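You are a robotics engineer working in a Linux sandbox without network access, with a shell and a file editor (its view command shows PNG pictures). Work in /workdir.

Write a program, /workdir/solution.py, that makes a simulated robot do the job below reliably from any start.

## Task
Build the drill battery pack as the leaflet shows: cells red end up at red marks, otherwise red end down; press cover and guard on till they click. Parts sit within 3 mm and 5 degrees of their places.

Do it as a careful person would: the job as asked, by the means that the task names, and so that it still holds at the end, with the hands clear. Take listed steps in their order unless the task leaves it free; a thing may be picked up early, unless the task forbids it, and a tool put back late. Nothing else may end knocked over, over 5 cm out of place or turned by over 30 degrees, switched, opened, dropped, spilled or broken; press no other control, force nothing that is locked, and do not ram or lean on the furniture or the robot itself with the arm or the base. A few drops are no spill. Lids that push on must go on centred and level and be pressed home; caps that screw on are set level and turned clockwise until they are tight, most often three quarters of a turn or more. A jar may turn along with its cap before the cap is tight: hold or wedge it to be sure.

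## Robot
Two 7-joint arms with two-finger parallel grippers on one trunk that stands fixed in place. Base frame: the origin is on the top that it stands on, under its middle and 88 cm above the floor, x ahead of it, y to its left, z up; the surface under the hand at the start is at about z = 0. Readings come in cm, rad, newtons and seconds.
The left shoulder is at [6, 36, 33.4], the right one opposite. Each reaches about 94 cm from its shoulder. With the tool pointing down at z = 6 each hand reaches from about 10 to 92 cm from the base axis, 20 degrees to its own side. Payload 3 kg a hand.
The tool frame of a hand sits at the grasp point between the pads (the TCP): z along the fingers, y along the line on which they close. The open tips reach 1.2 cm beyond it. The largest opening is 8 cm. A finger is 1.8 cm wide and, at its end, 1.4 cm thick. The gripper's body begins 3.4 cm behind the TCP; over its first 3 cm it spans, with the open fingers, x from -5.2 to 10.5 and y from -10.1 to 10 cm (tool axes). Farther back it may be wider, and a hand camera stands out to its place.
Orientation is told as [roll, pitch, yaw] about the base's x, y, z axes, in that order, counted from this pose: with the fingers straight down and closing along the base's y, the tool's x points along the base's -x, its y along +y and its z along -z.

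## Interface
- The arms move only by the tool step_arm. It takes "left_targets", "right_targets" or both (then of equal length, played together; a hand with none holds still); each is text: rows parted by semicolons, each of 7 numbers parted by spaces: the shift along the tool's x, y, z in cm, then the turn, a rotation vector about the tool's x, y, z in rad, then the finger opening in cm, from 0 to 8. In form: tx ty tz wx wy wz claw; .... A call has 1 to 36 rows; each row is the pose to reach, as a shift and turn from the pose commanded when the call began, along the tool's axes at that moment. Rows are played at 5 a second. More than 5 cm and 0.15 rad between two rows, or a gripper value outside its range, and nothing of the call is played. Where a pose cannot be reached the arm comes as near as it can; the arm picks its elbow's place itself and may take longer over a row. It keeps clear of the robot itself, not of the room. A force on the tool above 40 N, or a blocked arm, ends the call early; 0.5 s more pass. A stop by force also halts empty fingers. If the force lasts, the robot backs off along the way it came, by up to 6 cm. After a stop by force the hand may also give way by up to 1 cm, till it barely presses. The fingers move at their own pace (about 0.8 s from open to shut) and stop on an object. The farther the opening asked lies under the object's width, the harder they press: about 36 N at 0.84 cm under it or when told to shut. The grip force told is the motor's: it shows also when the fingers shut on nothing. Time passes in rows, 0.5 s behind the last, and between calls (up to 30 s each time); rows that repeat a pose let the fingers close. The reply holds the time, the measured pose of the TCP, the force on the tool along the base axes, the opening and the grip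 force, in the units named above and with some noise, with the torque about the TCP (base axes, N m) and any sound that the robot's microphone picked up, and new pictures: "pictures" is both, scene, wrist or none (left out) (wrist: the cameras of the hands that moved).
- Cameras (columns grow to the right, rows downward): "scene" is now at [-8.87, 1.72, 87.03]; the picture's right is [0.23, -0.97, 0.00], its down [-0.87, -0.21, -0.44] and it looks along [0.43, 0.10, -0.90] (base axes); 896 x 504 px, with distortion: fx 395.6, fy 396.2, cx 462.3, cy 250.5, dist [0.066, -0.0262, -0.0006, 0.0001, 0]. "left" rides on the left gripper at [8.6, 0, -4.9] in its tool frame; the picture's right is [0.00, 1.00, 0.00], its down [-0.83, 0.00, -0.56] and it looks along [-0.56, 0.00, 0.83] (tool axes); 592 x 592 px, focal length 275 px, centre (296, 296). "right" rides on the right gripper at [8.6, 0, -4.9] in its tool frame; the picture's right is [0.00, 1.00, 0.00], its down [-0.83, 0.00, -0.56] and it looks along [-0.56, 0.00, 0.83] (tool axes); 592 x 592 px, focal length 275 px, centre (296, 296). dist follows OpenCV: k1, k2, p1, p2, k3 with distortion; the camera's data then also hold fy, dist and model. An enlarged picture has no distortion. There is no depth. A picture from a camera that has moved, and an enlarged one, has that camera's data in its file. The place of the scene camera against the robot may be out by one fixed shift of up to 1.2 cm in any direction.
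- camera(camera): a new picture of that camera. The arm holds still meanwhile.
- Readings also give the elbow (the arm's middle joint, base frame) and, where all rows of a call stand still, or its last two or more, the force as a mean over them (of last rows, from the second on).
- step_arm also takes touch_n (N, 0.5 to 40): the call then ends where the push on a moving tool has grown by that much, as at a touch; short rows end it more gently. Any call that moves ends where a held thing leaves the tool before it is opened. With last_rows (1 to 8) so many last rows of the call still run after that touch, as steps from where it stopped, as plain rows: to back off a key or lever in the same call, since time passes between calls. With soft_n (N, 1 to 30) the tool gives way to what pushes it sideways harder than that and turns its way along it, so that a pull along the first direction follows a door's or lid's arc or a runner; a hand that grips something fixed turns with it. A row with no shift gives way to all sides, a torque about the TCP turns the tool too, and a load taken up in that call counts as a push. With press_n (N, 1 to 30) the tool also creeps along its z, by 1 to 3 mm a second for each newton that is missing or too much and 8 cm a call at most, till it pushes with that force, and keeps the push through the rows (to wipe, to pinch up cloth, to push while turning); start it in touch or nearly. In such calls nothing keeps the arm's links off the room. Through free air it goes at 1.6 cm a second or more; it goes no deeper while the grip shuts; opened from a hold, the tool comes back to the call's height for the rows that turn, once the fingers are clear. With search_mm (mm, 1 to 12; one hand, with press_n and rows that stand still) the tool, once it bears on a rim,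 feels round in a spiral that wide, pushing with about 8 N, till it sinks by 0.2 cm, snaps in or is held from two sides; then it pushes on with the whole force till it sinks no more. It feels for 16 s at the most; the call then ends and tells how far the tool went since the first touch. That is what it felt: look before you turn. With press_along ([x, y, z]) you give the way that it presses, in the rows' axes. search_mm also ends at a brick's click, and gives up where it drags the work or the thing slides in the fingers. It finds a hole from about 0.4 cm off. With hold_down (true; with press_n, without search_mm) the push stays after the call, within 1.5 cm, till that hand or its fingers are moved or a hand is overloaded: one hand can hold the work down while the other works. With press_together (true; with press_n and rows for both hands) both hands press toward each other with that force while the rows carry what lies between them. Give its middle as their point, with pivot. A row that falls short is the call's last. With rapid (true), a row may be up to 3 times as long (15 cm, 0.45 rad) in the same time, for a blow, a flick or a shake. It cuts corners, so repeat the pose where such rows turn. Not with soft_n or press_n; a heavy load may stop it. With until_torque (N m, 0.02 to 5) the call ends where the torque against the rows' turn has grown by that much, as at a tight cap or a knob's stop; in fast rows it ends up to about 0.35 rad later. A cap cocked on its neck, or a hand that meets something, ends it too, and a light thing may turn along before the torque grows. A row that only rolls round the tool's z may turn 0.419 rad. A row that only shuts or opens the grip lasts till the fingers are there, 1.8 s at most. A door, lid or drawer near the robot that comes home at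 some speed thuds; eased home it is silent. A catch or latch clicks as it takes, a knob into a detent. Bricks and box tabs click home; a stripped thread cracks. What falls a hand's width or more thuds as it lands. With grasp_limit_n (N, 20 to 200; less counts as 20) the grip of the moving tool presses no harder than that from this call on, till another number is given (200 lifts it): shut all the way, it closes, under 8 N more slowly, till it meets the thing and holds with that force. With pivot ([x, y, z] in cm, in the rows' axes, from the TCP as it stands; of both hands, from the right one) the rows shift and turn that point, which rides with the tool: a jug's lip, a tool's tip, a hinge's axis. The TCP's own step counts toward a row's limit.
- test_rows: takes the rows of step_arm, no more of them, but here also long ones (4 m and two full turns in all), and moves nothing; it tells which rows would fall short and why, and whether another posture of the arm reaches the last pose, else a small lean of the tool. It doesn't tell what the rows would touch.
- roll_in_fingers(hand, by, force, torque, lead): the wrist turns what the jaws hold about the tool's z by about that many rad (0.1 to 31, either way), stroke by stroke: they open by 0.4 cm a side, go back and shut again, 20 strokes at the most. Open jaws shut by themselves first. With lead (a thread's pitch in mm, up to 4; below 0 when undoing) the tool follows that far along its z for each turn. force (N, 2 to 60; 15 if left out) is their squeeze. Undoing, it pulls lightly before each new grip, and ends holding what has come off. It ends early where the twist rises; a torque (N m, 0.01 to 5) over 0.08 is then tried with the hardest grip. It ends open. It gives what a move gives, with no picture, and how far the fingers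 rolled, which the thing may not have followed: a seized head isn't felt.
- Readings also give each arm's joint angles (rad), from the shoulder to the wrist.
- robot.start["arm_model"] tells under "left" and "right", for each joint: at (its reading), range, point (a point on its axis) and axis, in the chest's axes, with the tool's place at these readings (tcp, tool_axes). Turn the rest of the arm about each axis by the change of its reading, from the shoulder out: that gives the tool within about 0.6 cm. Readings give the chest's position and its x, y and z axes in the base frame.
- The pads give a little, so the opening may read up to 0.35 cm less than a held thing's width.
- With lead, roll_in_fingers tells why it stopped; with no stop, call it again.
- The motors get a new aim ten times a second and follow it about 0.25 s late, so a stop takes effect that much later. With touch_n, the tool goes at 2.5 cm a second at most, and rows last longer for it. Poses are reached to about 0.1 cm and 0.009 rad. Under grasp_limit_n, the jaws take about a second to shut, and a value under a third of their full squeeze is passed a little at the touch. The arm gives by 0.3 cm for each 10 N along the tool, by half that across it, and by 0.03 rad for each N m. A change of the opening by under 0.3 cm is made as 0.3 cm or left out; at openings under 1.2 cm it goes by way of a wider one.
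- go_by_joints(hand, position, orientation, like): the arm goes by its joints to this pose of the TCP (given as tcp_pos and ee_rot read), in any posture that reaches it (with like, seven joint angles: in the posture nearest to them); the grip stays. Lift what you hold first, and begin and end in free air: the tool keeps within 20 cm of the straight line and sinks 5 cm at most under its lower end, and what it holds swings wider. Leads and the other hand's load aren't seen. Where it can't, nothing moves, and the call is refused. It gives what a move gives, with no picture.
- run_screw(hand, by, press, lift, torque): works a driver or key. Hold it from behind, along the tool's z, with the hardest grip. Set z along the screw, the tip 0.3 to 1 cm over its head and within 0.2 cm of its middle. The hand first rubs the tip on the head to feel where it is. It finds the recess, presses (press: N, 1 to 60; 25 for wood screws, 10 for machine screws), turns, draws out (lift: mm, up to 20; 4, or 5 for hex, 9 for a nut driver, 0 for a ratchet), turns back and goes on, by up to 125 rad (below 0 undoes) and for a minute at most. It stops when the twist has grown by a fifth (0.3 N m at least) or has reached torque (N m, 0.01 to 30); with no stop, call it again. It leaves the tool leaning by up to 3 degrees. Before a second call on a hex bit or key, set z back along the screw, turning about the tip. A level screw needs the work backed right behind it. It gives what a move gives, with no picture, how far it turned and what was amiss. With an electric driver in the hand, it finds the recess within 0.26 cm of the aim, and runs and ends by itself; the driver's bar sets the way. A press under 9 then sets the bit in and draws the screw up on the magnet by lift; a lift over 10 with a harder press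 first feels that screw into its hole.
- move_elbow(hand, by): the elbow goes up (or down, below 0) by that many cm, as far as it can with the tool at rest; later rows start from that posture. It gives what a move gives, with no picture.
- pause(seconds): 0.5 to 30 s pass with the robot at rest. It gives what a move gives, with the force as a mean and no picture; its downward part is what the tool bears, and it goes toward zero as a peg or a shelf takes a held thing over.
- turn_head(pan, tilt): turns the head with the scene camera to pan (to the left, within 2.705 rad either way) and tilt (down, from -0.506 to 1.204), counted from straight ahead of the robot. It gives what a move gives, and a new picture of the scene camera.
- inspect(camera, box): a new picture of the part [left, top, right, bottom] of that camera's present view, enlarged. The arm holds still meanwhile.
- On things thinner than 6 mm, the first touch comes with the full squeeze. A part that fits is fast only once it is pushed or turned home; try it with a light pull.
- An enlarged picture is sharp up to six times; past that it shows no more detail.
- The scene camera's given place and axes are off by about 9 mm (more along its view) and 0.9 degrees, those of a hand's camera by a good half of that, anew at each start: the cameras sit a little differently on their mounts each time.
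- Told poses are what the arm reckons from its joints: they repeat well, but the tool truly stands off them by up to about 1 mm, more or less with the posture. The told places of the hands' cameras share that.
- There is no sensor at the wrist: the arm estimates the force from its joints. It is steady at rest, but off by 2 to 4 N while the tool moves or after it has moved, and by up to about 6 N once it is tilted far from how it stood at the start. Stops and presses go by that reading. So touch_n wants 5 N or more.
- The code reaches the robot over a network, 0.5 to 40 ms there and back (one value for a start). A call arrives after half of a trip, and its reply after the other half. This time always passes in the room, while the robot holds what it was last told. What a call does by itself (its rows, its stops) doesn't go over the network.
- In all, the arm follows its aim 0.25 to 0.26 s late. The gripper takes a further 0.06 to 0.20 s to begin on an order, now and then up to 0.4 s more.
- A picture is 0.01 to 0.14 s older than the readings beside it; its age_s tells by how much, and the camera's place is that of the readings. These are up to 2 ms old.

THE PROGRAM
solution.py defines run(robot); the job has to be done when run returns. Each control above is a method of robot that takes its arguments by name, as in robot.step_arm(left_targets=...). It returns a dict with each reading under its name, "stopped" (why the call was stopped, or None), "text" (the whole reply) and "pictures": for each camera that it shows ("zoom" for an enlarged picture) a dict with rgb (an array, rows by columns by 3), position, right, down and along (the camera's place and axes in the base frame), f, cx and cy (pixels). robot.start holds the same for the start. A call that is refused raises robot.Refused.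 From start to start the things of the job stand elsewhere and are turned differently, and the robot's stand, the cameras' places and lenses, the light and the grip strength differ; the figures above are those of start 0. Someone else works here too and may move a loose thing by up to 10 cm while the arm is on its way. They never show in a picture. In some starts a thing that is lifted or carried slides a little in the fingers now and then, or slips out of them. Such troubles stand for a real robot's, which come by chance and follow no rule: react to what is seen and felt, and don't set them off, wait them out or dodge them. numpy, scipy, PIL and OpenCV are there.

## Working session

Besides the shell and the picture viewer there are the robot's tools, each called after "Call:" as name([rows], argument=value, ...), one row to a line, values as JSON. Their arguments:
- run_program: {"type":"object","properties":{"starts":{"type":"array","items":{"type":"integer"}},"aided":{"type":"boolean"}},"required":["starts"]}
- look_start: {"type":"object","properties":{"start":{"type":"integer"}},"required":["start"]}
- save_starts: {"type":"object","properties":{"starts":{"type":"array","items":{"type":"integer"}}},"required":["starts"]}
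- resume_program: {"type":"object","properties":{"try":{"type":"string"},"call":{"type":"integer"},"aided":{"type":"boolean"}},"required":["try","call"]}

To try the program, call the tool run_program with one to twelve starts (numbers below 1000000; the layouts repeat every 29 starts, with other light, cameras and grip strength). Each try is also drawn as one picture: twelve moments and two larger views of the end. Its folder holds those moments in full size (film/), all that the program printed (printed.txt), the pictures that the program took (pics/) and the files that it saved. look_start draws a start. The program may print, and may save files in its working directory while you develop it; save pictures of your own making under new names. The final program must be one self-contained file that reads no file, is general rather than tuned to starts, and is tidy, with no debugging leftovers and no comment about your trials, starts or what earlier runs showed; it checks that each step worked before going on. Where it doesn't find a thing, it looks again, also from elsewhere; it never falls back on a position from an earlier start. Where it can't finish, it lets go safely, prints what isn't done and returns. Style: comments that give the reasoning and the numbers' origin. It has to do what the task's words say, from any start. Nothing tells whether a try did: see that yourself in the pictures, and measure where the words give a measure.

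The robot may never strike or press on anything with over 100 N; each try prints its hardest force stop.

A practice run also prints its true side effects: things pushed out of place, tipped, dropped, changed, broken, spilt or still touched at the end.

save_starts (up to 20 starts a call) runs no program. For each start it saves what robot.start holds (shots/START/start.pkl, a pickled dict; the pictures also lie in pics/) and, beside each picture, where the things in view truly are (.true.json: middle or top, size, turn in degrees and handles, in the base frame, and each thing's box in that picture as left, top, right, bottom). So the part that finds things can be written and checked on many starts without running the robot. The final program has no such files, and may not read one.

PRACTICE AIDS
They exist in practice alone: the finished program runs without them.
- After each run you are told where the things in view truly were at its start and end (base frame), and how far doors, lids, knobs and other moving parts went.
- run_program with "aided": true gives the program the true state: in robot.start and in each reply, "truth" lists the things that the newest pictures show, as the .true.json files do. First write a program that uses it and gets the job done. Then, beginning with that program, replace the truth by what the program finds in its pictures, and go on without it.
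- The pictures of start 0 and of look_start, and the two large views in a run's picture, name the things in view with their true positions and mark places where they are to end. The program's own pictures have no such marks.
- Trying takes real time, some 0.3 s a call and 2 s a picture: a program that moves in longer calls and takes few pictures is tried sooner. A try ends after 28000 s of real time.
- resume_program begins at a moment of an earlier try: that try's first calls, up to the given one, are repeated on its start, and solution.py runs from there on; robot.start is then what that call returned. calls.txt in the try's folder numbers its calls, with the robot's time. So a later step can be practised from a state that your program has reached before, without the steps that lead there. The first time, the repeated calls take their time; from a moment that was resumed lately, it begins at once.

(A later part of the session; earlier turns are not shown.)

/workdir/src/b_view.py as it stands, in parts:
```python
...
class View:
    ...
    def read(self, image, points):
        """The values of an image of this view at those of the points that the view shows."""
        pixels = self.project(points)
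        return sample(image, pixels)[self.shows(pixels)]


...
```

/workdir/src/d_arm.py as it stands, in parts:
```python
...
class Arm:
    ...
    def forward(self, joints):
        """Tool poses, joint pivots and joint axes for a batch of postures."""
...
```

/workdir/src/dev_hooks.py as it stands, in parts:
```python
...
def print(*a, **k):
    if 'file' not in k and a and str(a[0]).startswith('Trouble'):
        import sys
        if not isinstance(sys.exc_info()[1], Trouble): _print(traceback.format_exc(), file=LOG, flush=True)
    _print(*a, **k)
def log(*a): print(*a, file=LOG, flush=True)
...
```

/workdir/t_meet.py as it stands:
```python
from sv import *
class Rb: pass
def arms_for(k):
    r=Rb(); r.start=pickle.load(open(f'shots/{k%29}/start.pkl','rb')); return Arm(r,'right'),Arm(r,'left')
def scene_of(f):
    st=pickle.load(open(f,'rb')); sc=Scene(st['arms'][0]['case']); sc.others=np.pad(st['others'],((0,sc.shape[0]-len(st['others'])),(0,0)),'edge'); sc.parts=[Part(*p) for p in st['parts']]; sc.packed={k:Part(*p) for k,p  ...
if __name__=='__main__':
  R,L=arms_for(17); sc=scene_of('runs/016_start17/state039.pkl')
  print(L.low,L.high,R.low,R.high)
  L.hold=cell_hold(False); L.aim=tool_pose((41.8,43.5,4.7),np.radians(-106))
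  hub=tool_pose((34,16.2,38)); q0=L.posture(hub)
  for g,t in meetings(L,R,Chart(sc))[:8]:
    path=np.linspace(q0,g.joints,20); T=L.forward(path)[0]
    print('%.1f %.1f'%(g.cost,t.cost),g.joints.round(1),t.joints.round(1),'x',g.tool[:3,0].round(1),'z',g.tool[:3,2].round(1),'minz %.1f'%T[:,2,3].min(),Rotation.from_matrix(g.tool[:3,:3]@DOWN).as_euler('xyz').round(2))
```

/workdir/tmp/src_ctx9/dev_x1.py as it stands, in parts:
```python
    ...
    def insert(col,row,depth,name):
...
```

```bash
cd /workdir && grep -l 'leant' runs/*/log.txt; grep -H 'leant' runs/03[4-9]*/log.txt runs/04*/log.txt | cut -c1-330; cat > tmp/tw.py <<'E'
from t_meet import *
R,L=arms_for(22)
a=np.array([1.072,-0.599,-0.072,2.7,-0.187,1.299,-0.517]); b=np.array([1.8,1.1,-2.1,2.7,0.8,1.1,0.5]); c=np.array([1.124,0.209,-1.438,2.381,0.414,1.993,-0.71])
p=np.r_[np.linspace(a,b,9),[c]]; T,P,_=L.forward(p)
for q,t,pp in zip(p,T,P): print(q.round(2),t[:3,3].round(1),t[:3,2].round(2),pp[3].round(1),pp[4].round(1),pp[6].round(1))
print((c-a)/(b-a))
for s in (1.2,1.5,2,2.5,3):
  q=a+(c-a)*s; print(s,q.round(2),L.forward(q[None])[0][0,:3].round(2).tolist())
print(T[8].round(2))
E
python - <<'E'
import sys; sys.path.insert(0,'/workdir'); exec(open('/workdir/tmp/tw.py').read())
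E
grep -n '^2[4-6]\b\|^ *2[4-6][ .:]' runs/044_start22/calls.txt | cut -c1-400; sed -n '/#25 /p' runs/044_start22/log.txt
```

```text
runs/039_start197/log.txt
runs/039_start213/log.txt
runs/044_start22/log.txt
runs/039_start197/log.txt:  #246 439.9 step l [44.26 20.94  5.04] o3.55 F [-1.4, 0.5, 0.0] q [ 1.8 -1.3 -2.   2.6 -1.8  0.6 -3.2] {'touch_n': 8} the left forearm leant on something, up to 41 N | stopped in row 7 (left hand): the arm was blocked (forearm on something outside); the commanded pose is now the measured one
runs/039_start197/log.txt:  #248 442.1 step l [44.25 21.   29.94] o3.55 F [-0.9, 1.2, 0.4] q [ 1.5 -1.3 -1.2  2.7 -1.   1.  -3.4]  the left forearm leant on something, up to 12 N
runs/039_start213/log.txt:  #244 454.3 step r [ 32.62 -25.57   7.6 ] o2.12 F [-2.5, 2.9, -1.6] q [ 0.6  0.5 -0.   2.3 -0.2  1.5 -0.1] {'touch_n': 8} the right wrist leant on something, up to 19 N | heard: pop | stopped in row 8 (right hand): the arm was blocked (hand on something outside); the commanded pose is now the measured 
runs/044_start22/log.txt:  #25 76.4 go_b l [32.48 36.31 26.58] o7.99 F [6.0, 1.5, -0.5] q [ 1.1  0.2 -1.4  2.4  0.4  2.  -0.7]  the left wrist leant on something, up to 55 N | stopped (left hand): the arm was blocked; the commanded pose is now the measured one
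runs/044_start22/log.txt:  #26 77.7 step l [31.52 35.6  26.55] o7.99 F [1.9, 0.9, -1.0] q [ 1.3  0.1 -1.6  2.4  0.4  2.  -0.6]  the left wrist leant on something, up to 41 N | stopped in row 1 (left hand): the arm was blocked (hand on something outside); the commanded pose is now the measured one
[ 1.07 -0.6  -0.07  2.7  -0.19  1.3  -0.52] [24.4 12.5 29.7] [-0.01  0.28 -0.96] [ 1.2 46.  64.1] [20.6 14.1 51.8] [24.5  9.6 39.3]
[ 1.16 -0.39 -0.33  2.7  -0.06  1.27 -0.39] [24.4 14.3 22.9] [-0.33  0.31 -0.89] [ 6.6 41.3 65.6] [26.5 14.3 45.3] [27.7 11.2 31.8]
[ 1.25 -0.17 -0.58  2.7   0.06  1.25 -0.26] [24.5 17.6 16.9] [-0.56  0.28 -0.78] [10.7 36.1 65.7] [30.9 16.4 38.5] [30.1 14.8 24.7]
[ 1.35  0.04 -0.83  2.7   0.18  1.22 -0.14] [25.3 22.4 12.4] [-0.69  0.22 -0.69] [13.5 30.8 64.8] [34.  20.2 33. ] [32.2 20.2 19.3]
[ 1.44  0.25 -1.09  2.7   0.31  1.2  -0.01] [27.  28.4  9.7] [-0.73  0.13 -0.67] [14.8 25.5 63.1] [36.1 25.3 30.1] [34.3 27.1 16.5]
[ 1.53  0.46 -1.34  2.7   0.43  1.17  0.12] [30.  35.   9.8] [-0.67  0.07 -0.74] [14.7 20.6 60.8] [37.5 30.6 30.5] [36.7 34.3 17.2]
[ 1.62  0.68 -1.59  2.7   0.55  1.15  0.25] [33.8 41.4 13.1] [-0.51  0.08 -0.85] [13.3 16.  58.2] [38.1 34.8 34.2] [39.  40.6 21.6]
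[ 1.71  0.89 -1.85  2.7   0.68  1.12  0.37] [38.  46.3 20. ] [-0.26  0.15 -0.95] [10.7 12.  55.1] [37.3 36.9 40.4] [40.6 44.8 29.6]
[ 1.8  1.1 -2.1  2.7  0.8  1.1  0.5] [41.2 48.6 30.2] [ 0.07  0.26 -0.96] [ 7.   8.8 51.4] [34.6 36.5 48. ] [40.6 46.  39.9]
[ 1.12  0.21 -1.44  2.38  0.41  1.99 -0.71] [32.5 36.3 26.5] [-0.76 -0.57 -0.32] [16.7 32.7 64.1] [45.5 46.9 41.5] [40.1 42.  29.8]
[ 0.071  0.476  0.674   -inf  0.609 -3.487 -0.19 ]
1.2 [ 1.13  0.37 -1.71  2.32  0.53  2.13 -0.75] [[-0.73, -0.4, -0.55, 34.11], [0.23, 0.62, -0.75, 41.41], [0.64, -0.68, -0.36, 30.65]]
1.5 [ 1.15  0.61 -2.12  2.22  0.71  2.34 -0.81] [[-0.88, -0.43, -0.18, 34.92], [-0.09, 0.53, -0.85, 46.92], [0.46, -0.73, -0.5, 40.87]]
2 [ 1.18  1.02 -2.8   2.06  1.01  2.69 -0.9 ] [[-0.95, -0.07, 0.32, 29.32], [-0.26, 0.73, -0.62, 40.23], [-0.19, -0.67, -0.71, 62.83]]
2.5 [ 1.2   1.42 -3.49  1.9   1.32  3.03 -1.  ] [[-0.75, 0.38, 0.54, 15.88], [0.29, 0.93, -0.24, 12.08], [-0.59, -0.03, -0.8, 67.37]]
3 [ 1.23  1.82 -4.17  1.74  1.62  3.38 -1.1 ] [[-0.49, 0.58, 0.65, 0.53], [0.86, 0.43, 0.26, -8.45], [-0.13, 0.69, -0.71, 39.91]]
[[-0.14 -0.99  0.07 41.23]
 [-0.95  0.16  0.26 48.56]
 [-0.27 -0.03 -0.96 30.25]
 [ 0.    0.    0.    1.  ]]
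24:24 73.2 s go_by_joints
25:25 76.4 s go_by_joints
26:26 77.7 s step_arm
  #25 76.4 go_b l [32.48 36.31 26.58] o7.99 F [6.0, 1.5, -0.5] q [ 1.1  0.2 -1.4  2.4  0.4  2.  -0.7]  the left wrist leant on something, up to 55 N | stopped (left hand): the arm was blocked; the commanded pose is now the measured one<string>:6: RuntimeWarning: divide by zero encountered in divide
```

```bash
cd /workdir && cat > tmp/sw.py <<'E'
import sys; sys.path.insert(0,'/workdir')
from t_meet import *
import re,glob
R,L=arms_for(22); A={'l':L,'r':R}
rows=[]
for f in sorted(sum([glob.glob('runs/%s_*/log.txt'%r) for r in sys.argv[1:]],[])):
    last={}; tprev=0; prevline=''
    for line in open(f):
        m=re.match(r'  #(\d+) ([\d.]+) (step|go_b) (.) \[(.*?)\] o([\d.]+) F \[.*?\] q \[(.*?)\]',line)
        if not m: prevline=line; continue
        n,t,k,h,p,o,q=m.groups(); t=float(t); q=np.array(q.split(),float)
        if k=='go_b' and h in last:
            path=np.linspace(last[h],q,25); T=A[h].forward(path)[0]; P=T[:,:3,3]
            sink=min(P[0,2],P[-1,2])-P[:,2].min(); d=P[-1]-P[0]; s=np.clip((P-P[0])@d/max(d@d,1e-6),0,1); dev=np.linalg.norm(P-P[0]-s[:,None]*d,axis=1).max()
            dev2=np.linalg.norm(P-np.linspace(P[0],P[-1],25),axis=1).max()
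            tilt=np.arccos(np.clip(-T[:,2,2],-1,1)); 
            rows.append((f.split('/')[1],int(n),h,t-tprev,abs(q-last[h]).max(),sink,dev,dev2,tilt.max()-max(tilt[0],tilt[-1]),P[0].round(),P[-1].round(),float(o)))
        last[h]=q; tprev=t
a=np.array([r[3:9] for r in rows]); print(len(a))
for name,col,ths in (('sink',2,(2,3,4,5,6,8,12)),('dev',3,(10,15,18,20,25)),('dev2',4,(10,15,18,20,25))):
    print(name,[(t,int((a[:,col]>t).sum())) for t in ths])
from collections import Counter
c=Counter()
for r in rows:
    if r[5]>4.5 or r[6]>19: c[(r[2],tuple(r[9]//3*3),tuple(r[10]//3*3))]+=1
seen=set()
for r in rows:
    key=(r[2],tuple(r[9]//3*3),tuple(r[10]//3*3))
    if (r[5]>4.5 or r[6]>19) and key not in seen: seen.add(key); print(c[key],r[0],r[1],r[2],'dt %.1f dq %.1f sink %.1f dev %.1f %.1f tilt+ %.2f'%r[3:9],r[9],r[10],r[11])
E
python tmp/sw.py 042 041 | cut -c1-170 | head -70
```

```text
2129
sink [(2, 15), (3, 9), (4, 3), (5, 2), (6, 2), (8, 1), (12, 1)]
dev [(10, 121), (15, 29), (18, 9), (20, 3), (25, 0)]
dev2 [(10, 134), (15, 34), (18, 14), (20, 4), (25, 0)]
2 041_start232 265 l dt 4.2 dq 2.0 sink 0.0 dev 19.1 19.5 tilt+ 0.00 [28. 55. 47.] [22. -8. 25.] 3.59
1 041_start232 270 l dt 4.0 dq 2.0 sink 0.0 dev 19.1 19.5 tilt+ 0.00 [22. -8. 25.] [28. 55. 47.] 3.59
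1 041_start234 308 l dt 4.2 dq 2.0 sink 0.0 dev 20.0 20.6 tilt+ 0.00 [28. 55. 47.] [ 19. -11.  33.] 3.63
1 041_start245 381 r dt 3.3 dq 1.6 sink 7.2 dev 8.3 9.2 tilt+ 0.00 [27. 10. 40.] [43. 18. 39.] 3.99
1 041_start258 67 r dt 5.2 dq 2.6 sink 4.6 dev 5.9 7.3 tilt+ 0.00 [41. 13. 39.] [35. -3. 40.] 2.11
1 041_start260 246 l dt 3.6 dq 1.9 sink 0.0 dev 20.6 20.7 tilt+ 0.00 [28. 55. 47.] [ 20. -10.  23.] 2.85
1 042_start265 238 l dt 5.3 dq 2.4 sink 19.7 dev 23.3 23.4 tilt+ 0.00 [36.  3. 31.] [34.  3. 31.] 2.09
1 042_start288 219 l dt 4.2 dq 2.1 sink 0.0 dev 19.5 20.2 tilt+ 0.00 [28. 55. 47.] [ 19. -12.  39.] 2.85
```

```bash
cd /workdir && cat > tmp/sw2.py <<'E'
import sys; sys.path.insert(0,'/workdir')
from t_meet import *
import re,glob
R,L=arms_for(22); A={'l':L,'r':R}
rows=[];ref=[]
def stats(h,a,b):
    path=np.linspace(a,b,25); T=A[h].forward(path)[0]; P=T[:,:3,3]
    sink=min(P[0,2],P[-1,2])-P[:,2].min(); dev2=np.linalg.norm(P-np.linspace(P[0],P[-1],25),axis=1).max()
    tilt=np.arccos(np.clip(-T[:,2,2],-1,1)); return abs(a-b).max(),sink,dev2,tilt[0],tilt[-1],tilt.max()-max(tilt[0],tilt[-1])
for f in sorted(sum([glob.glob('runs/%s_*/log.txt'%r) for r in sys.argv[1:]],[])):
    last={}; tprev=0; op={}; seen=set()
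    for line in open(f):
        m=re.match(r'  go_by_joints REFUSED (.*) (left|right) \[(.*?)\] \[(.*?)\] \[(.*?)\]',line)
        if m and m[2][0] in last:
            h=m[2][0]; q=np.array(m[5].split(),float); key=(h,tuple(last[h][:6]),tuple(q[:6]))
            if key not in seen: seen.add(key); print('REF',f.split('/')[1],h,'o%.2f'%op[h],m[1][:20],last[h],q,'dq %.1f sink %.1f dev %.1f tilt %.2f %.2f +%.2f'%stats(h,last[h],q))
        m=re.match(r'  #(\d+) ([\d.]+) (step|go_b) (.) \[(.*?)\] o([\d.]+) F \[.*?\] q \[(.*?)\]',line)
        if not m: continue
        n,t,k,h,p,o,q=m.groups(); t=float(t); q=np.array(q.split(),float)
        if k=='go_b' and h in last and 2.0<float(o)<2.2: rows.append((stats(h,last[h],q),f.split('/')[1],n,t-tprev))
        last[h]=q; tprev=t; op[h]=float(o)
rows.sort(key=lambda r:-r[0][-1])
print(len(rows))
for r in rows[:14]: print(r[1],r[2],'dt %.1f'%r[3],'dq %.1f sink %.1f dev %.1f tilt %.2f %.2f +%.2f'%r[0])
E
python tmp/sw2.py 039 041 042 043 | cut -c1-230 | head -60
```

```text
REF 039_start195 r o2.76 it found no way ther [ 1.   0.1  0.1  2.4 -0.   0.6 -0.5] [ 1.1  0.8  0.2  1.3 -0.2  1.1 -0.2] dq 1.1 sink 0.0 dev 2.3 tilt 0.04 0.05 +0.00
REF 039_start196 r o2.79 it found no way ther [ 0.8  0.3  0.4  2.1 -0.2  0.7 -1.8] [ 1.1  0.9  0.2  1.2 -0.2  0.8 -3.1] dq 1.3 sink 0.0 dev 2.0 tilt 0.07 0.26 +0.00
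REF 039_start196 r o2.79 it found no way ther [ 0.8  0.2  0.4  2.1 -0.1  0.8 -1.8] [ 1.1  0.8  0.3  1.2 -0.2  0.9 -3.1] dq 1.3 sink 0.0 dev 2.1 tilt 0.06 0.28 +0.00
REF 039_start197 r o2.75 it found no way ther [ 1.2  0.3 -0.   2.1 -0.1  0.9 -0.3] [ 1.1  0.9  0.2  1.3 -0.2  0.8 -3. ] dq 2.7 sink 0.0 dev 1.5 tilt 0.17 0.16 +0.00
REF 039_start197 r o2.75 it found no way ther [ 1.1  0.2 -0.   2.1 -0.1  1.1 -0.4] [ 1.   0.8  0.3  1.2 -0.3  0.9 -3. ] dq 2.6 sink 0.0 dev 1.9 tilt 0.27 0.28 +0.00
REF 039_start197 r o0.00 it found no way ther [0.9 0.3 0.3 1.6 0.3 1.5 1.1] [ 1.   0.9  0.3  1.2 -0.3  0.8 -3.1] dq 4.2 sink 0.0 dev 2.0 tilt 0.45 0.28 +0.00
REF 039_start197 r o2.16 it found no way ther [ 1.   1.   0.2  1.1 -0.2  0.8 -3.1] [0.9 0.4 0.2 2.  0.2 0.8 1. ] dq 4.1 sink 0.0 dev 1.7 tilt 0.26 0.22 +0.00
REF 039_start197 r o2.16 it found no way ther [ 1.   0.9  0.2  1.  -0.2  1.  -3.1] [0.8 0.3 0.3 2.  0.2 1.  1.1] dq 4.2 sink 0.0 dev 2.0 tilt 0.26 0.29 +0.00
REF 039_start198 r o2.78 it found no way ther [1.1 0.1 0.  2.5 0.  0.6 1.1] [ 1.3  0.7 -0.1  1.5  0.1  0.9  1.5] dq 1.0 sink 0.0 dev 2.1 tilt 0.06 0.05 +0.00
REF 039_start199 r o2.77 it found no way ther [ 0.9  0.3  0.3  2.1 -0.1  0.7  1.3] [ 1.   0.9  0.4  1.3 -0.3  0.8 -3.1] dq 4.4 sink 0.0 dev 1.7 tilt 0.06 0.22 +0.00
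REF 039_start199 l o2.16 it found no way ther [-0.2 -0.3 -0.1  2.9 -0.1  0.5  1.2] [ 0.2 -0.2  0.3  2.7  2.   1.4 -1. ] dq 2.2 sink 0.5 dev 6.7 tilt 0.05 1.62 +0.00
REF 039_start199 l o2.16 it found no way ther [-0.2 -0.5 -0.1  2.9 -0.1  0.8  1.2] [ 0.2 -0.2  0.3  2.7  2.   1.4 -1. ] dq 2.2 sink 0.6 dev 4.9 tilt 0.06 1.62 +0.00
REF 039_start206 l o3.27 it found no way ther [-1.4  1.1  2.3  2.6 -1.1  1.4  1.4] [-0.2 -0.3  0.1  2.5  0.6  1.1 -2. ] dq 3.4 sink 18.5 dev 25.3 tilt 0.38 0.50 +0.28
REF 039_start206 l o3.27 it found no way ther [-1.4  1.1  2.3  2.6 -1.1  1.4  1.4] [ 0.7 -0.9  0.   2.8 -0.4  0.9  0.9] dq 2.3 sink 26.0 dev 28.2 tilt 0.38 0.49 +0.34
REF 039_start206 l o3.27 it found no way ther [-1.4  1.1  2.3  2.6 -1.1  1.4  1.4] [ 0.7 -0.9  0.   2.8 -0.3  1.   0.9] dq 2.3 sink 25.7 dev 27.4 tilt 0.38 0.36 +0.48
REF 039_start206 l o3.27 it found no way ther [-1.4  1.1  2.3  2.6 -1.1  1.4  1.4] [ 0.1 -0.9  0.3  2.7  0.7  1.2 -1.5] dq 2.9 sink 23.6 dev 27.9 tilt 0.38 0.45 +0.37
REF 039_start206 l o3.27 it found no way ther [-1.4  1.1  2.3  2.6 -1.1  1.4  1.4] [ 0.  -0.9  0.3  2.7  0.7  1.3 -1.5] dq 2.9 sink 23.1 dev 27.2 tilt 0.38 0.44 +0.43
REF 039_start206 l o3.27 it found no way ther [-1.4  1.1  2.3  2.6 -1.1  1.4  1.4] [ 0.6 -0.7 -0.   2.6 -0.   1.2  0.6] dq 2.3 sink 24.7 dev 26.6 tilt 0.38 0.04 +0.45
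REF 039_start206 l o3.27 it found no way ther [-1.4  1.1  2.3  2.6 -1.1  1.4  1.4] [ 0.6 -0.7 -0.   2.5 -0.   1.3  0.6] dq 2.3 sink 23.6 dev 26.8 tilt 0.38 0.04 +0.45
REF 039_start206 l o3.27 it found no way ther [-1.9  1.   2.7  2.7 -0.8  1.2  1.2] [-0.2 -0.3  0.1  2.5  0.6  1.1 -2. ] dq 3.2 sink 17.6 dev 24.9 tilt 0.46 0.50 +0.21
REF 039_start206 l o3.27 it found no way ther [-1.9  1.   2.7  2.7 -0.8  1.2  1.2] [-0.2 -0.4  0.1  2.4  0.5  1.3 -1.9] dq 3.1 sink 22.6 dev 25.8 tilt 0.46 0.46 +0.26
REF 039_start206 l o3.27 it found no way ther [-1.9  1.   2.7  2.7 -0.8  1.2  1.2] [ 0.1 -1.1  0.6  2.8  0.4  0.9  0.3] dq 2.1 sink 28.7 dev 30.9 tilt 0.46 0.50 +0.19
REF 039_start206 l o3.27 it found no way ther [-1.9  1.   2.7  2.7 -0.8  1.2  1.2] [ 0.1 -1.1  0.6  2.8  0.4  1.   0.3] dq 2.1 sink 26.7 dev 29.9 tilt 0.46 0.41 +0.29
REF 039_start206 l o3.27 it found no way ther [-1.9  1.   2.7  2.7 -0.8  1.2  1.2] [ 0.1 -0.9  0.3  2.7  0.7  1.2 -1.5] dq 2.7 sink 27.2 dev 29.8 tilt 0.46 0.45 +0.30
REF 039_start206 l o3.27 it found no way ther [-1.9  1.   2.7  2.7 -0.8  1.2  1.2] [ 0.  -0.9  0.3  2.7  0.7  1.3 -1.5] dq 2.7 sink 25.9 dev 29.1 tilt 0.46 0.44 +0.35
REF 039_start206 l o3.27 it found no way ther [-1.9  1.   2.7  2.7 -0.8  1.2  1.2] [ 0.6 -0.7 -0.   2.6 -0.   1.2  0.6] dq 2.7 sink 25.4 dev 28.1 tilt 0.46 0.04 +0.28
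REF 039_start206 l o3.27 it found no way ther [-1.9  1.   2.7  2.7 -0.8  1.2  1.2] [ 0.6 -0.7 -0.   2.5 -0.   1.3  0.6] dq 2.7 sink 27.3 dev 28.4 tilt 0.46 0.04 +0.28
REF 039_start206 l o3.27 it found no way ther [-2.   1.   2.8  2.7 -0.7  1.1  1.2] [-0.2 -0.3  0.1  2.5  0.6  1.1 -2. ] dq 3.2 sink 17.4 dev 25.1 tilt 0.50 0.50 +0.18
REF 039_start206 l o3.27 it found no way ther [-2.   1.   2.8  2.7 -0.7  1.1  1.2] [-0.2 -0.4  0.1  2.4  0.5  1.3 -1.9] dq 3.1 sink 22.4 dev 26.3 tilt 0.50 0.46 +0.18
REF 039_start206 l o3.27 it found no way ther [-2.   1.   2.8  2.7 -0.7  1.1  1.2] [ 0.  -1.1  0.6  2.8  0.5  1.   0.3] dq 2.2 sink 27.1 dev 31.4 tilt 0.50 0.39 +0.18
REF 039_start206 l o3.27 it found no way ther [-2.   1.   2.8  2.7 -0.7  1.1  1.2] [ 0.  -1.1  0.6  2.8  0.4  1.   0.3] dq 2.2 sink 27.2 dev 31.3 tilt 0.50 0.41 +0.19
REF 039_start206 l o3.27 it found no way ther [-2.   1.   2.8  2.7 -0.7  1.1  1.2] [ 0.1 -0.9  0.3  2.7  0.7  1.2 -1.5] dq 2.7 sink 27.5 dev 30.8 tilt 0.50 0.45 +0.21
REF 039_start206 l o3.27 it found no way ther [-2.   1.   2.8  2.7 -0.7  1.1  1.2] [ 0.  -0.9  0.3  2.7  0.7  1.3 -1.5] dq 2.7 sink 26.3 dev 30.2 tilt 0.50 0.44 +0.26
REF 039_start206 l o3.27 it found no way ther [-2.   1.   2.8  2.7 -0.7  1.1  1.2] [ 0.6 -0.7 -0.   2.6 -0.   1.2  0.6] dq 2.8 sink 25.5 dev 29.1 tilt 0.50 0.04 +0.18
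REF 039_start206 l o3.27 it found no way ther [-2.   1.   2.8  2.7 -0.7  1.1  1.2] [ 0.6 -0.7 -0.   2.5 -0.   1.3  0.6] dq 2.8 sink 28.2 dev 29.5 tilt 0.50 0.04 +0.19
REF 039_start206 l o3.27 it found no way ther [-2.   1.   2.8  2.7 -0.7  1.2  1.2] [-0.2 -0.3  0.1  2.5  0.6  1.1 -2. ] dq 3.2 sink 17.1 dev 24.7 tilt 0.45 0.50 +0.22
REF 039_start206 l o3.27 it found no way ther [-2.   1.   2.8  2.7 -0.7  1.2  1.2] [-0.2 -0.4  0.1  2.4  0.5  1.3 -1.9] dq 3.1 sink 22.1 dev 25.7 tilt 0.45 0.46 +0.27
REF 039_start206 l o3.27 it found no way ther [-2.   1.   2.8  2.7 -0.7  1.2  1.2] [ 0.  -1.1  0.6  2.8  0.5  1.   0.3] dq 2.2 sink 26.8 dev 30.6 tilt 0.45 0.39 +0.28
REF 039_start206 l o3.27 it found no way ther [-2.   1.   2.8  2.7 -0.7  1.2  1.2] [ 0.  -1.1  0.6  2.8  0.4  1.   0.3] dq 2.2 sink 26.9 dev 30.5 tilt 0.45 0.41 +0.29
REF 039_start206 l o3.27 it found no way ther [-2.   1.   2.8  2.7 -0.7  1.2  1.2] [ 0.1 -0.9  0.3  2.7  0.7  1.2 -1.5] dq 2.7 sink 27.1 dev 30.0 tilt 0.45 0.45 +0.31
REF 039_start206 l o3.27 it found no way ther [-2.   1.   2.8  2.7 -0.7  1.2  1.2] [ 0.  -0.9  0.3  2.7  0.7  1.3 -1.5] dq 2.7 sink 25.8 dev 29.3 tilt 0.45 0.44 +0.36
REF 039_start206 l o3.27 it found no way ther [-2.   1.   2.8  2.7 -0.7  1.2  1.2] [ 0.6 -0.7 -0.   2.6 -0.   1.2  0.6] dq 2.8 sink 25.2 dev 28.3 tilt 0.45 0.04 +0.28
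REF 039_start206 l o3.27 it found no way ther [-2.   1.   2.8  2.7 -0.7  1.2  1.2] [ 0.6 -0.7 -0.   2.5 -0.   1.3  0.6] dq 2.8 sink 27.8 dev 28.6 tilt 0.45 0.04 +0.28
REF 039_start206 l o3.27 it found no way ther [-1.9  1.   2.8  2.7 -0.7  1.2  1.2] [-0.2 -0.3  0.1  2.5  0.6  1.1 -2. ] dq 3.2 sink 17.1 dev 24.6 tilt 0.45 0.50 +0.22
REF 039_start206 l o3.27 it found no way ther [-1.9  1.   2.8  2.7 -0.7  1.2  1.2] [-0.2 -0.4  0.1  2.4  0.5  1.3 -1.9] dq 3.1 sink 22.1 dev 25.6 tilt 0.45 0.46 +0.27
REF 039_start206 l o3.27 it found no way ther [-1.9  1.   2.8  2.7 -0.7  1.2  1.2] [ 0.  -1.1  0.6  2.8  0.5  1.   0.3] dq 2.2 sink 26.8 dev 30.6 tilt 0.45 0.39 +0.28
REF 039_start206 l o3.27 it found no way ther [-1.9  1.   2.8  2.7 -0.7  1.2  1.2] [ 0.  -1.1  0.6  2.8  0.4  1.   0.3] dq 2.2 sink 26.9 dev 30.5 tilt 0.45 0.41 +0.29
REF 039_start206 l o3.27 it found no way ther [-1.9  1.   2.8  2.7 -0.7  1.2  1.2] [ 0.1 -0.9  0.3  2.7  0.7  1.2 -1.5] dq 2.7 sink 27.1 dev 30.0 tilt 0.45 0.45 +0.31
REF 039_start206 l o3.27 it found no way ther [-1.9  1.   2.8  2.7 -0.7  1.2  1.2] [ 0.  -0.9  0.3  2.7  0.7  1.3 -1.5] dq 2.7 sink 25.8 dev 29.3 tilt 0.45 0.44 +0.36
REF 039_start206 l o3.27 it found no way ther [-1.9  1.   2.8  2.7 -0.7  1.2  1.2] [ 0.6 -0.7 -0.   2.6 -0.   1.2  0.6] dq 2.8 sink 25.2 dev 28.3 tilt 0.45 0.04 +0.28
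REF 039_start206 l o3.27 it found no way ther [-1.9  1.   2.8  2.7 -0.7  1.2  1.2] [ 0.6 -0.7 -0.   2.5 -0.   1.3  0.6] dq 2.8 sink 27.8 dev 28.6 tilt 0.45 0.04 +0.28
REF 039_start212 r o2.76 it found no way ther [ 0.9  0.3  0.4  2.1 -0.2  0.7 -1.8] [ 1.   0.9  0.3  1.2 -0.3  0.8 -3. ] dq 1.2 sink 0.0 dev 2.3 tilt 0.07 0.28 +0.00
REF 039_start212 r o2.76 it found no way ther [ 0.8  0.2  0.4  2.1 -0.1  0.8 -1.8] [ 1.1  0.8  0.2  1.2 -0.2  0.9 -3.1] dq 1.3 sink 0.0 dev 2.0 tilt 0.06 0.26 +0.00
REF 039_start213 r o2.77 it found no way ther [-0.3 -0.9  0.7  2.5  0.5  1.4  0.1] [ 1.2  0.7 -0.   1.5  0.   0.9  0.6] dq 1.6 sink 0.0 dev 15.6 tilt 0.05 0.04 +0.17
REF 039_start213 r o3.61 it found no way ther [-0.3 -0.9  0.7  2.5  0.5  1.4  0.1] [ 1.1  0.8  0.2  1.4 -0.   0.5 -0.4] dq 1.7 sink 0.0 dev 17.6 tilt 0.05 0.47 +0.00
REF 039_start213 r o3.61 it found no way ther [-0.3 -0.9  0.7  2.5  0.5  1.4  0.1] [ 1.1  0.7  0.2  1.4 -0.   0.6 -0.4] dq 1.6 sink 0.0 dev 16.0 tilt 0.05 0.47 +0.00
REF 039_start217 l o2.15 it found no way ther [-1.3 -0.8  0.9  2.6  0.4  1.2  1.6] [-1.1 -1.6  0.9  2.3  0.9  2.2  1.9] dq 1.0 sink 0.0 dev 4.8 tilt 0.23 0.21 +0.00
REF 039_start217 l o2.15 it found no way ther [-1.3 -0.8  0.8  2.4  0.3  1.4  1.6] [-1.1 -1.6  0.9  2.3  0.9  2.2  1.9] dq 0.8 sink 0.0 dev 3.7 tilt 0.25 0.21 +0.00
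REF 039_start217 l o2.15 it found no way ther [-1.3 -0.8  0.8  2.4  0.3  1.4  1.6] [ 1.6 -1.6 -1.1  2.7  2.6 -0.4 -1.4] dq 3.0 sink 0.0 dev 34.8 tilt 0.25 1.46 +0.49
REF 039_start217 l o2.15 it found no way ther [-1.3 -0.8  0.8  2.4  0.3  1.4  1.6] [ 1.6 -1.6 -1.   2.6  2.6 -0.5 -1.3] dq 2.9 sink 0.0 dev 35.8 tilt 0.25 1.45 +0.54Traceback (most recent call last):
  File "/workdir/tmp/sw2.py", line 16, in <module>
    if key not in seen: seen.add(key); print('REF',f.split('/')[1],h,'o%.2f'%op[h],m[1][:20],last[h],q,'dq %.1f sink %.1f dev %.1f tilt %.2f %.2f +%.2f'%stats(h,last[h],q))
                                       ~~~~~^^^^^^^^^^^^^^^^^^^^^^^^^^^^^^^^^^^^^^^^^^^^^^^^^^^^^^^^^^^^^^^^^^^^^^^^^^^^^^^^^^^^^^^^^^^^^^^^^^^^^^^^^^^^^^^^^^^^^^^^^^^^^^^^
BrokenPipeError: [Errno 32] Broken pipe
```

```bash
cd /workdir && python tmp/sw2.py 041 042 043 > tmp/sw2.txt; grep -c REF tmp/sw2.txt; grep REF tmp/sw2.txt | grep 'o2.[01]' | sed 's/it found no way ther//' | cut -c9-200 | awk 'NR<=14'; grep -v REF tmp/sw2.txt | head -8
```

```text
167
start232 r o2.15  [ 0.8  1.   0.6  1.2 -0.6  0.8 -3.1] [ 1.   0.4  0.2  2.  -0.2  1.  -0.2] dq 2.9 sink 0.3 dev 3.1 tilt 0.30 0.26 +0.00
start232 r o2.15  [ 0.8  0.9  0.6  1.2 -0.5  0.9 -3.1] [ 1.   0.3  0.2  2.  -0.2  1.1 -0.2] dq 2.9 sink 0.0 dev 2.9 tilt 0.28 0.27 +0.00
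start232 l o2.15  [ 0.6 -0.3 -0.   2.8  2.   1.3 -1.8] [ 1.9 -0.7 -1.2  2.9 -0.9  0.8 -0. ] dq 2.9 sink 0.0 dev 8.6 tilt 1.60 0.05 +0.00
start232 l o2.15  [ 0.6 -0.3 -0.   2.8  2.   1.3 -1.8] [ 1.8 -0.9 -1.   2.9 -0.8  1.  -0. ] dq 2.8 sink 0.0 dev 9.8 tilt 1.60 0.07 +0.00
start233 r o2.16  [ 0.8  0.9  0.7  1.1 -0.6  1.1 -3. ] [ 0.4 -0.2 -0.   2.7  1.7  1.5 -1. ] dq 2.3 sink 3.3 dev 7.9 tilt 0.22 1.59 +0.00
start234 r o2.10  [ 1.4  0.4 -0.4  2.1 -0.6  0.6  1.5] [ 0.7 -0.5  0.   2.7  1.4  0.6 -1.9] dq 3.4 sink 0.0 dev 0.7 tilt 0.50 0.97 +0.00
start234 r o2.10  [ 1.4  0.2 -0.3  2.1 -0.5  0.7  1.4] [ 0.7 -0.5  0.   2.7  1.4  0.6 -1.9] dq 3.3 sink 0.0 dev 0.8 tilt 0.43 0.97 +0.00
start235 r o2.15  [ 1.1  1.   0.1  1.1 -0.1  0.8 -3.1] [0.9 0.4 0.2 2.  0.2 0.8 1. ] dq 4.1 sink 0.0 dev 1.8 tilt 0.25 0.22 +0.00
start235 r o2.15  [ 1.1  0.9  0.1  1.  -0.1  1.  -3.1] [0.8 0.3 0.3 2.  0.2 1.  1.1] dq 4.2 sink 0.0 dev 2.2 tilt 0.25 0.29 +0.00
start240 r o2.16  [ 1.   0.9  0.3  1.2 -0.3  1.1  1.1] [ 1.2  0.2 -0.   2.4  0.   0.6 -0.4] dq 1.5 sink 0.0 dev 3.2 tilt 0.04 0.06 +0.00
start245 r o2.14  [ 0.8  1.   0.6  1.2 -0.6  0.8 -3. ] [ 1.   0.4  0.2  2.  -0.2  1.  -0.2] dq 2.8 sink 0.3 dev 3.1 tilt 0.30 0.26 +0.00
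start245 r o2.14  [ 0.8  0.9  0.6  1.2 -0.6  0.9 -3. ] [ 1.   0.3  0.2  2.  -0.2  1.1 -0.2] dq 2.8 sink 0.0 dev 2.9 tilt 0.30 0.27 +0.00
start245 l o2.10  [-1.1 -1.2  1.4  3.   0.9  1.1  1.1] [ 0.8 -0.5 -0.1  2.7  1.4  0.6 -1.9] dq 3.0 sink 0.0 dev 10.9 tilt 0.43 1.00 +0.00
start245 l o2.10  [-1.1 -1.2  1.4  3.   0.9  1.1  1.1] [-1.  -1.4  1.   2.2  0.7  2.   1.6] dq 0.9 sink 0.0 dev 5.9 tilt 0.43 0.36 +0.00
502
041_start233 168 dt 4.7 dq 2.0 sink 0.0 dev 18.4 tilt 0.22 0.25 +0.35
042_start271 150 dt 3.1 dq 1.4 sink 0.0 dev 5.1 tilt 0.06 0.06 +0.09
042_start268 92 dt 2.3 dq 0.8 sink 0.0 dev 2.0 tilt 0.04 0.04 +0.06
043_start314 91 dt 2.2 dq 0.8 sink 0.0 dev 1.9 tilt 0.04 0.04 +0.05
043_start312 347 dt 2.6 dq 1.2 sink 0.0 dev 2.0 tilt 0.06 0.04 +0.04
043_start312 341 dt 2.6 dq 1.2 sink 0.0 dev 1.9 tilt 0.06 0.04 +0.04
043_start312 335 dt 2.6 dq 1.2 sink 0.0 dev 1.9 tilt 0.06 0.04 +0.04
```

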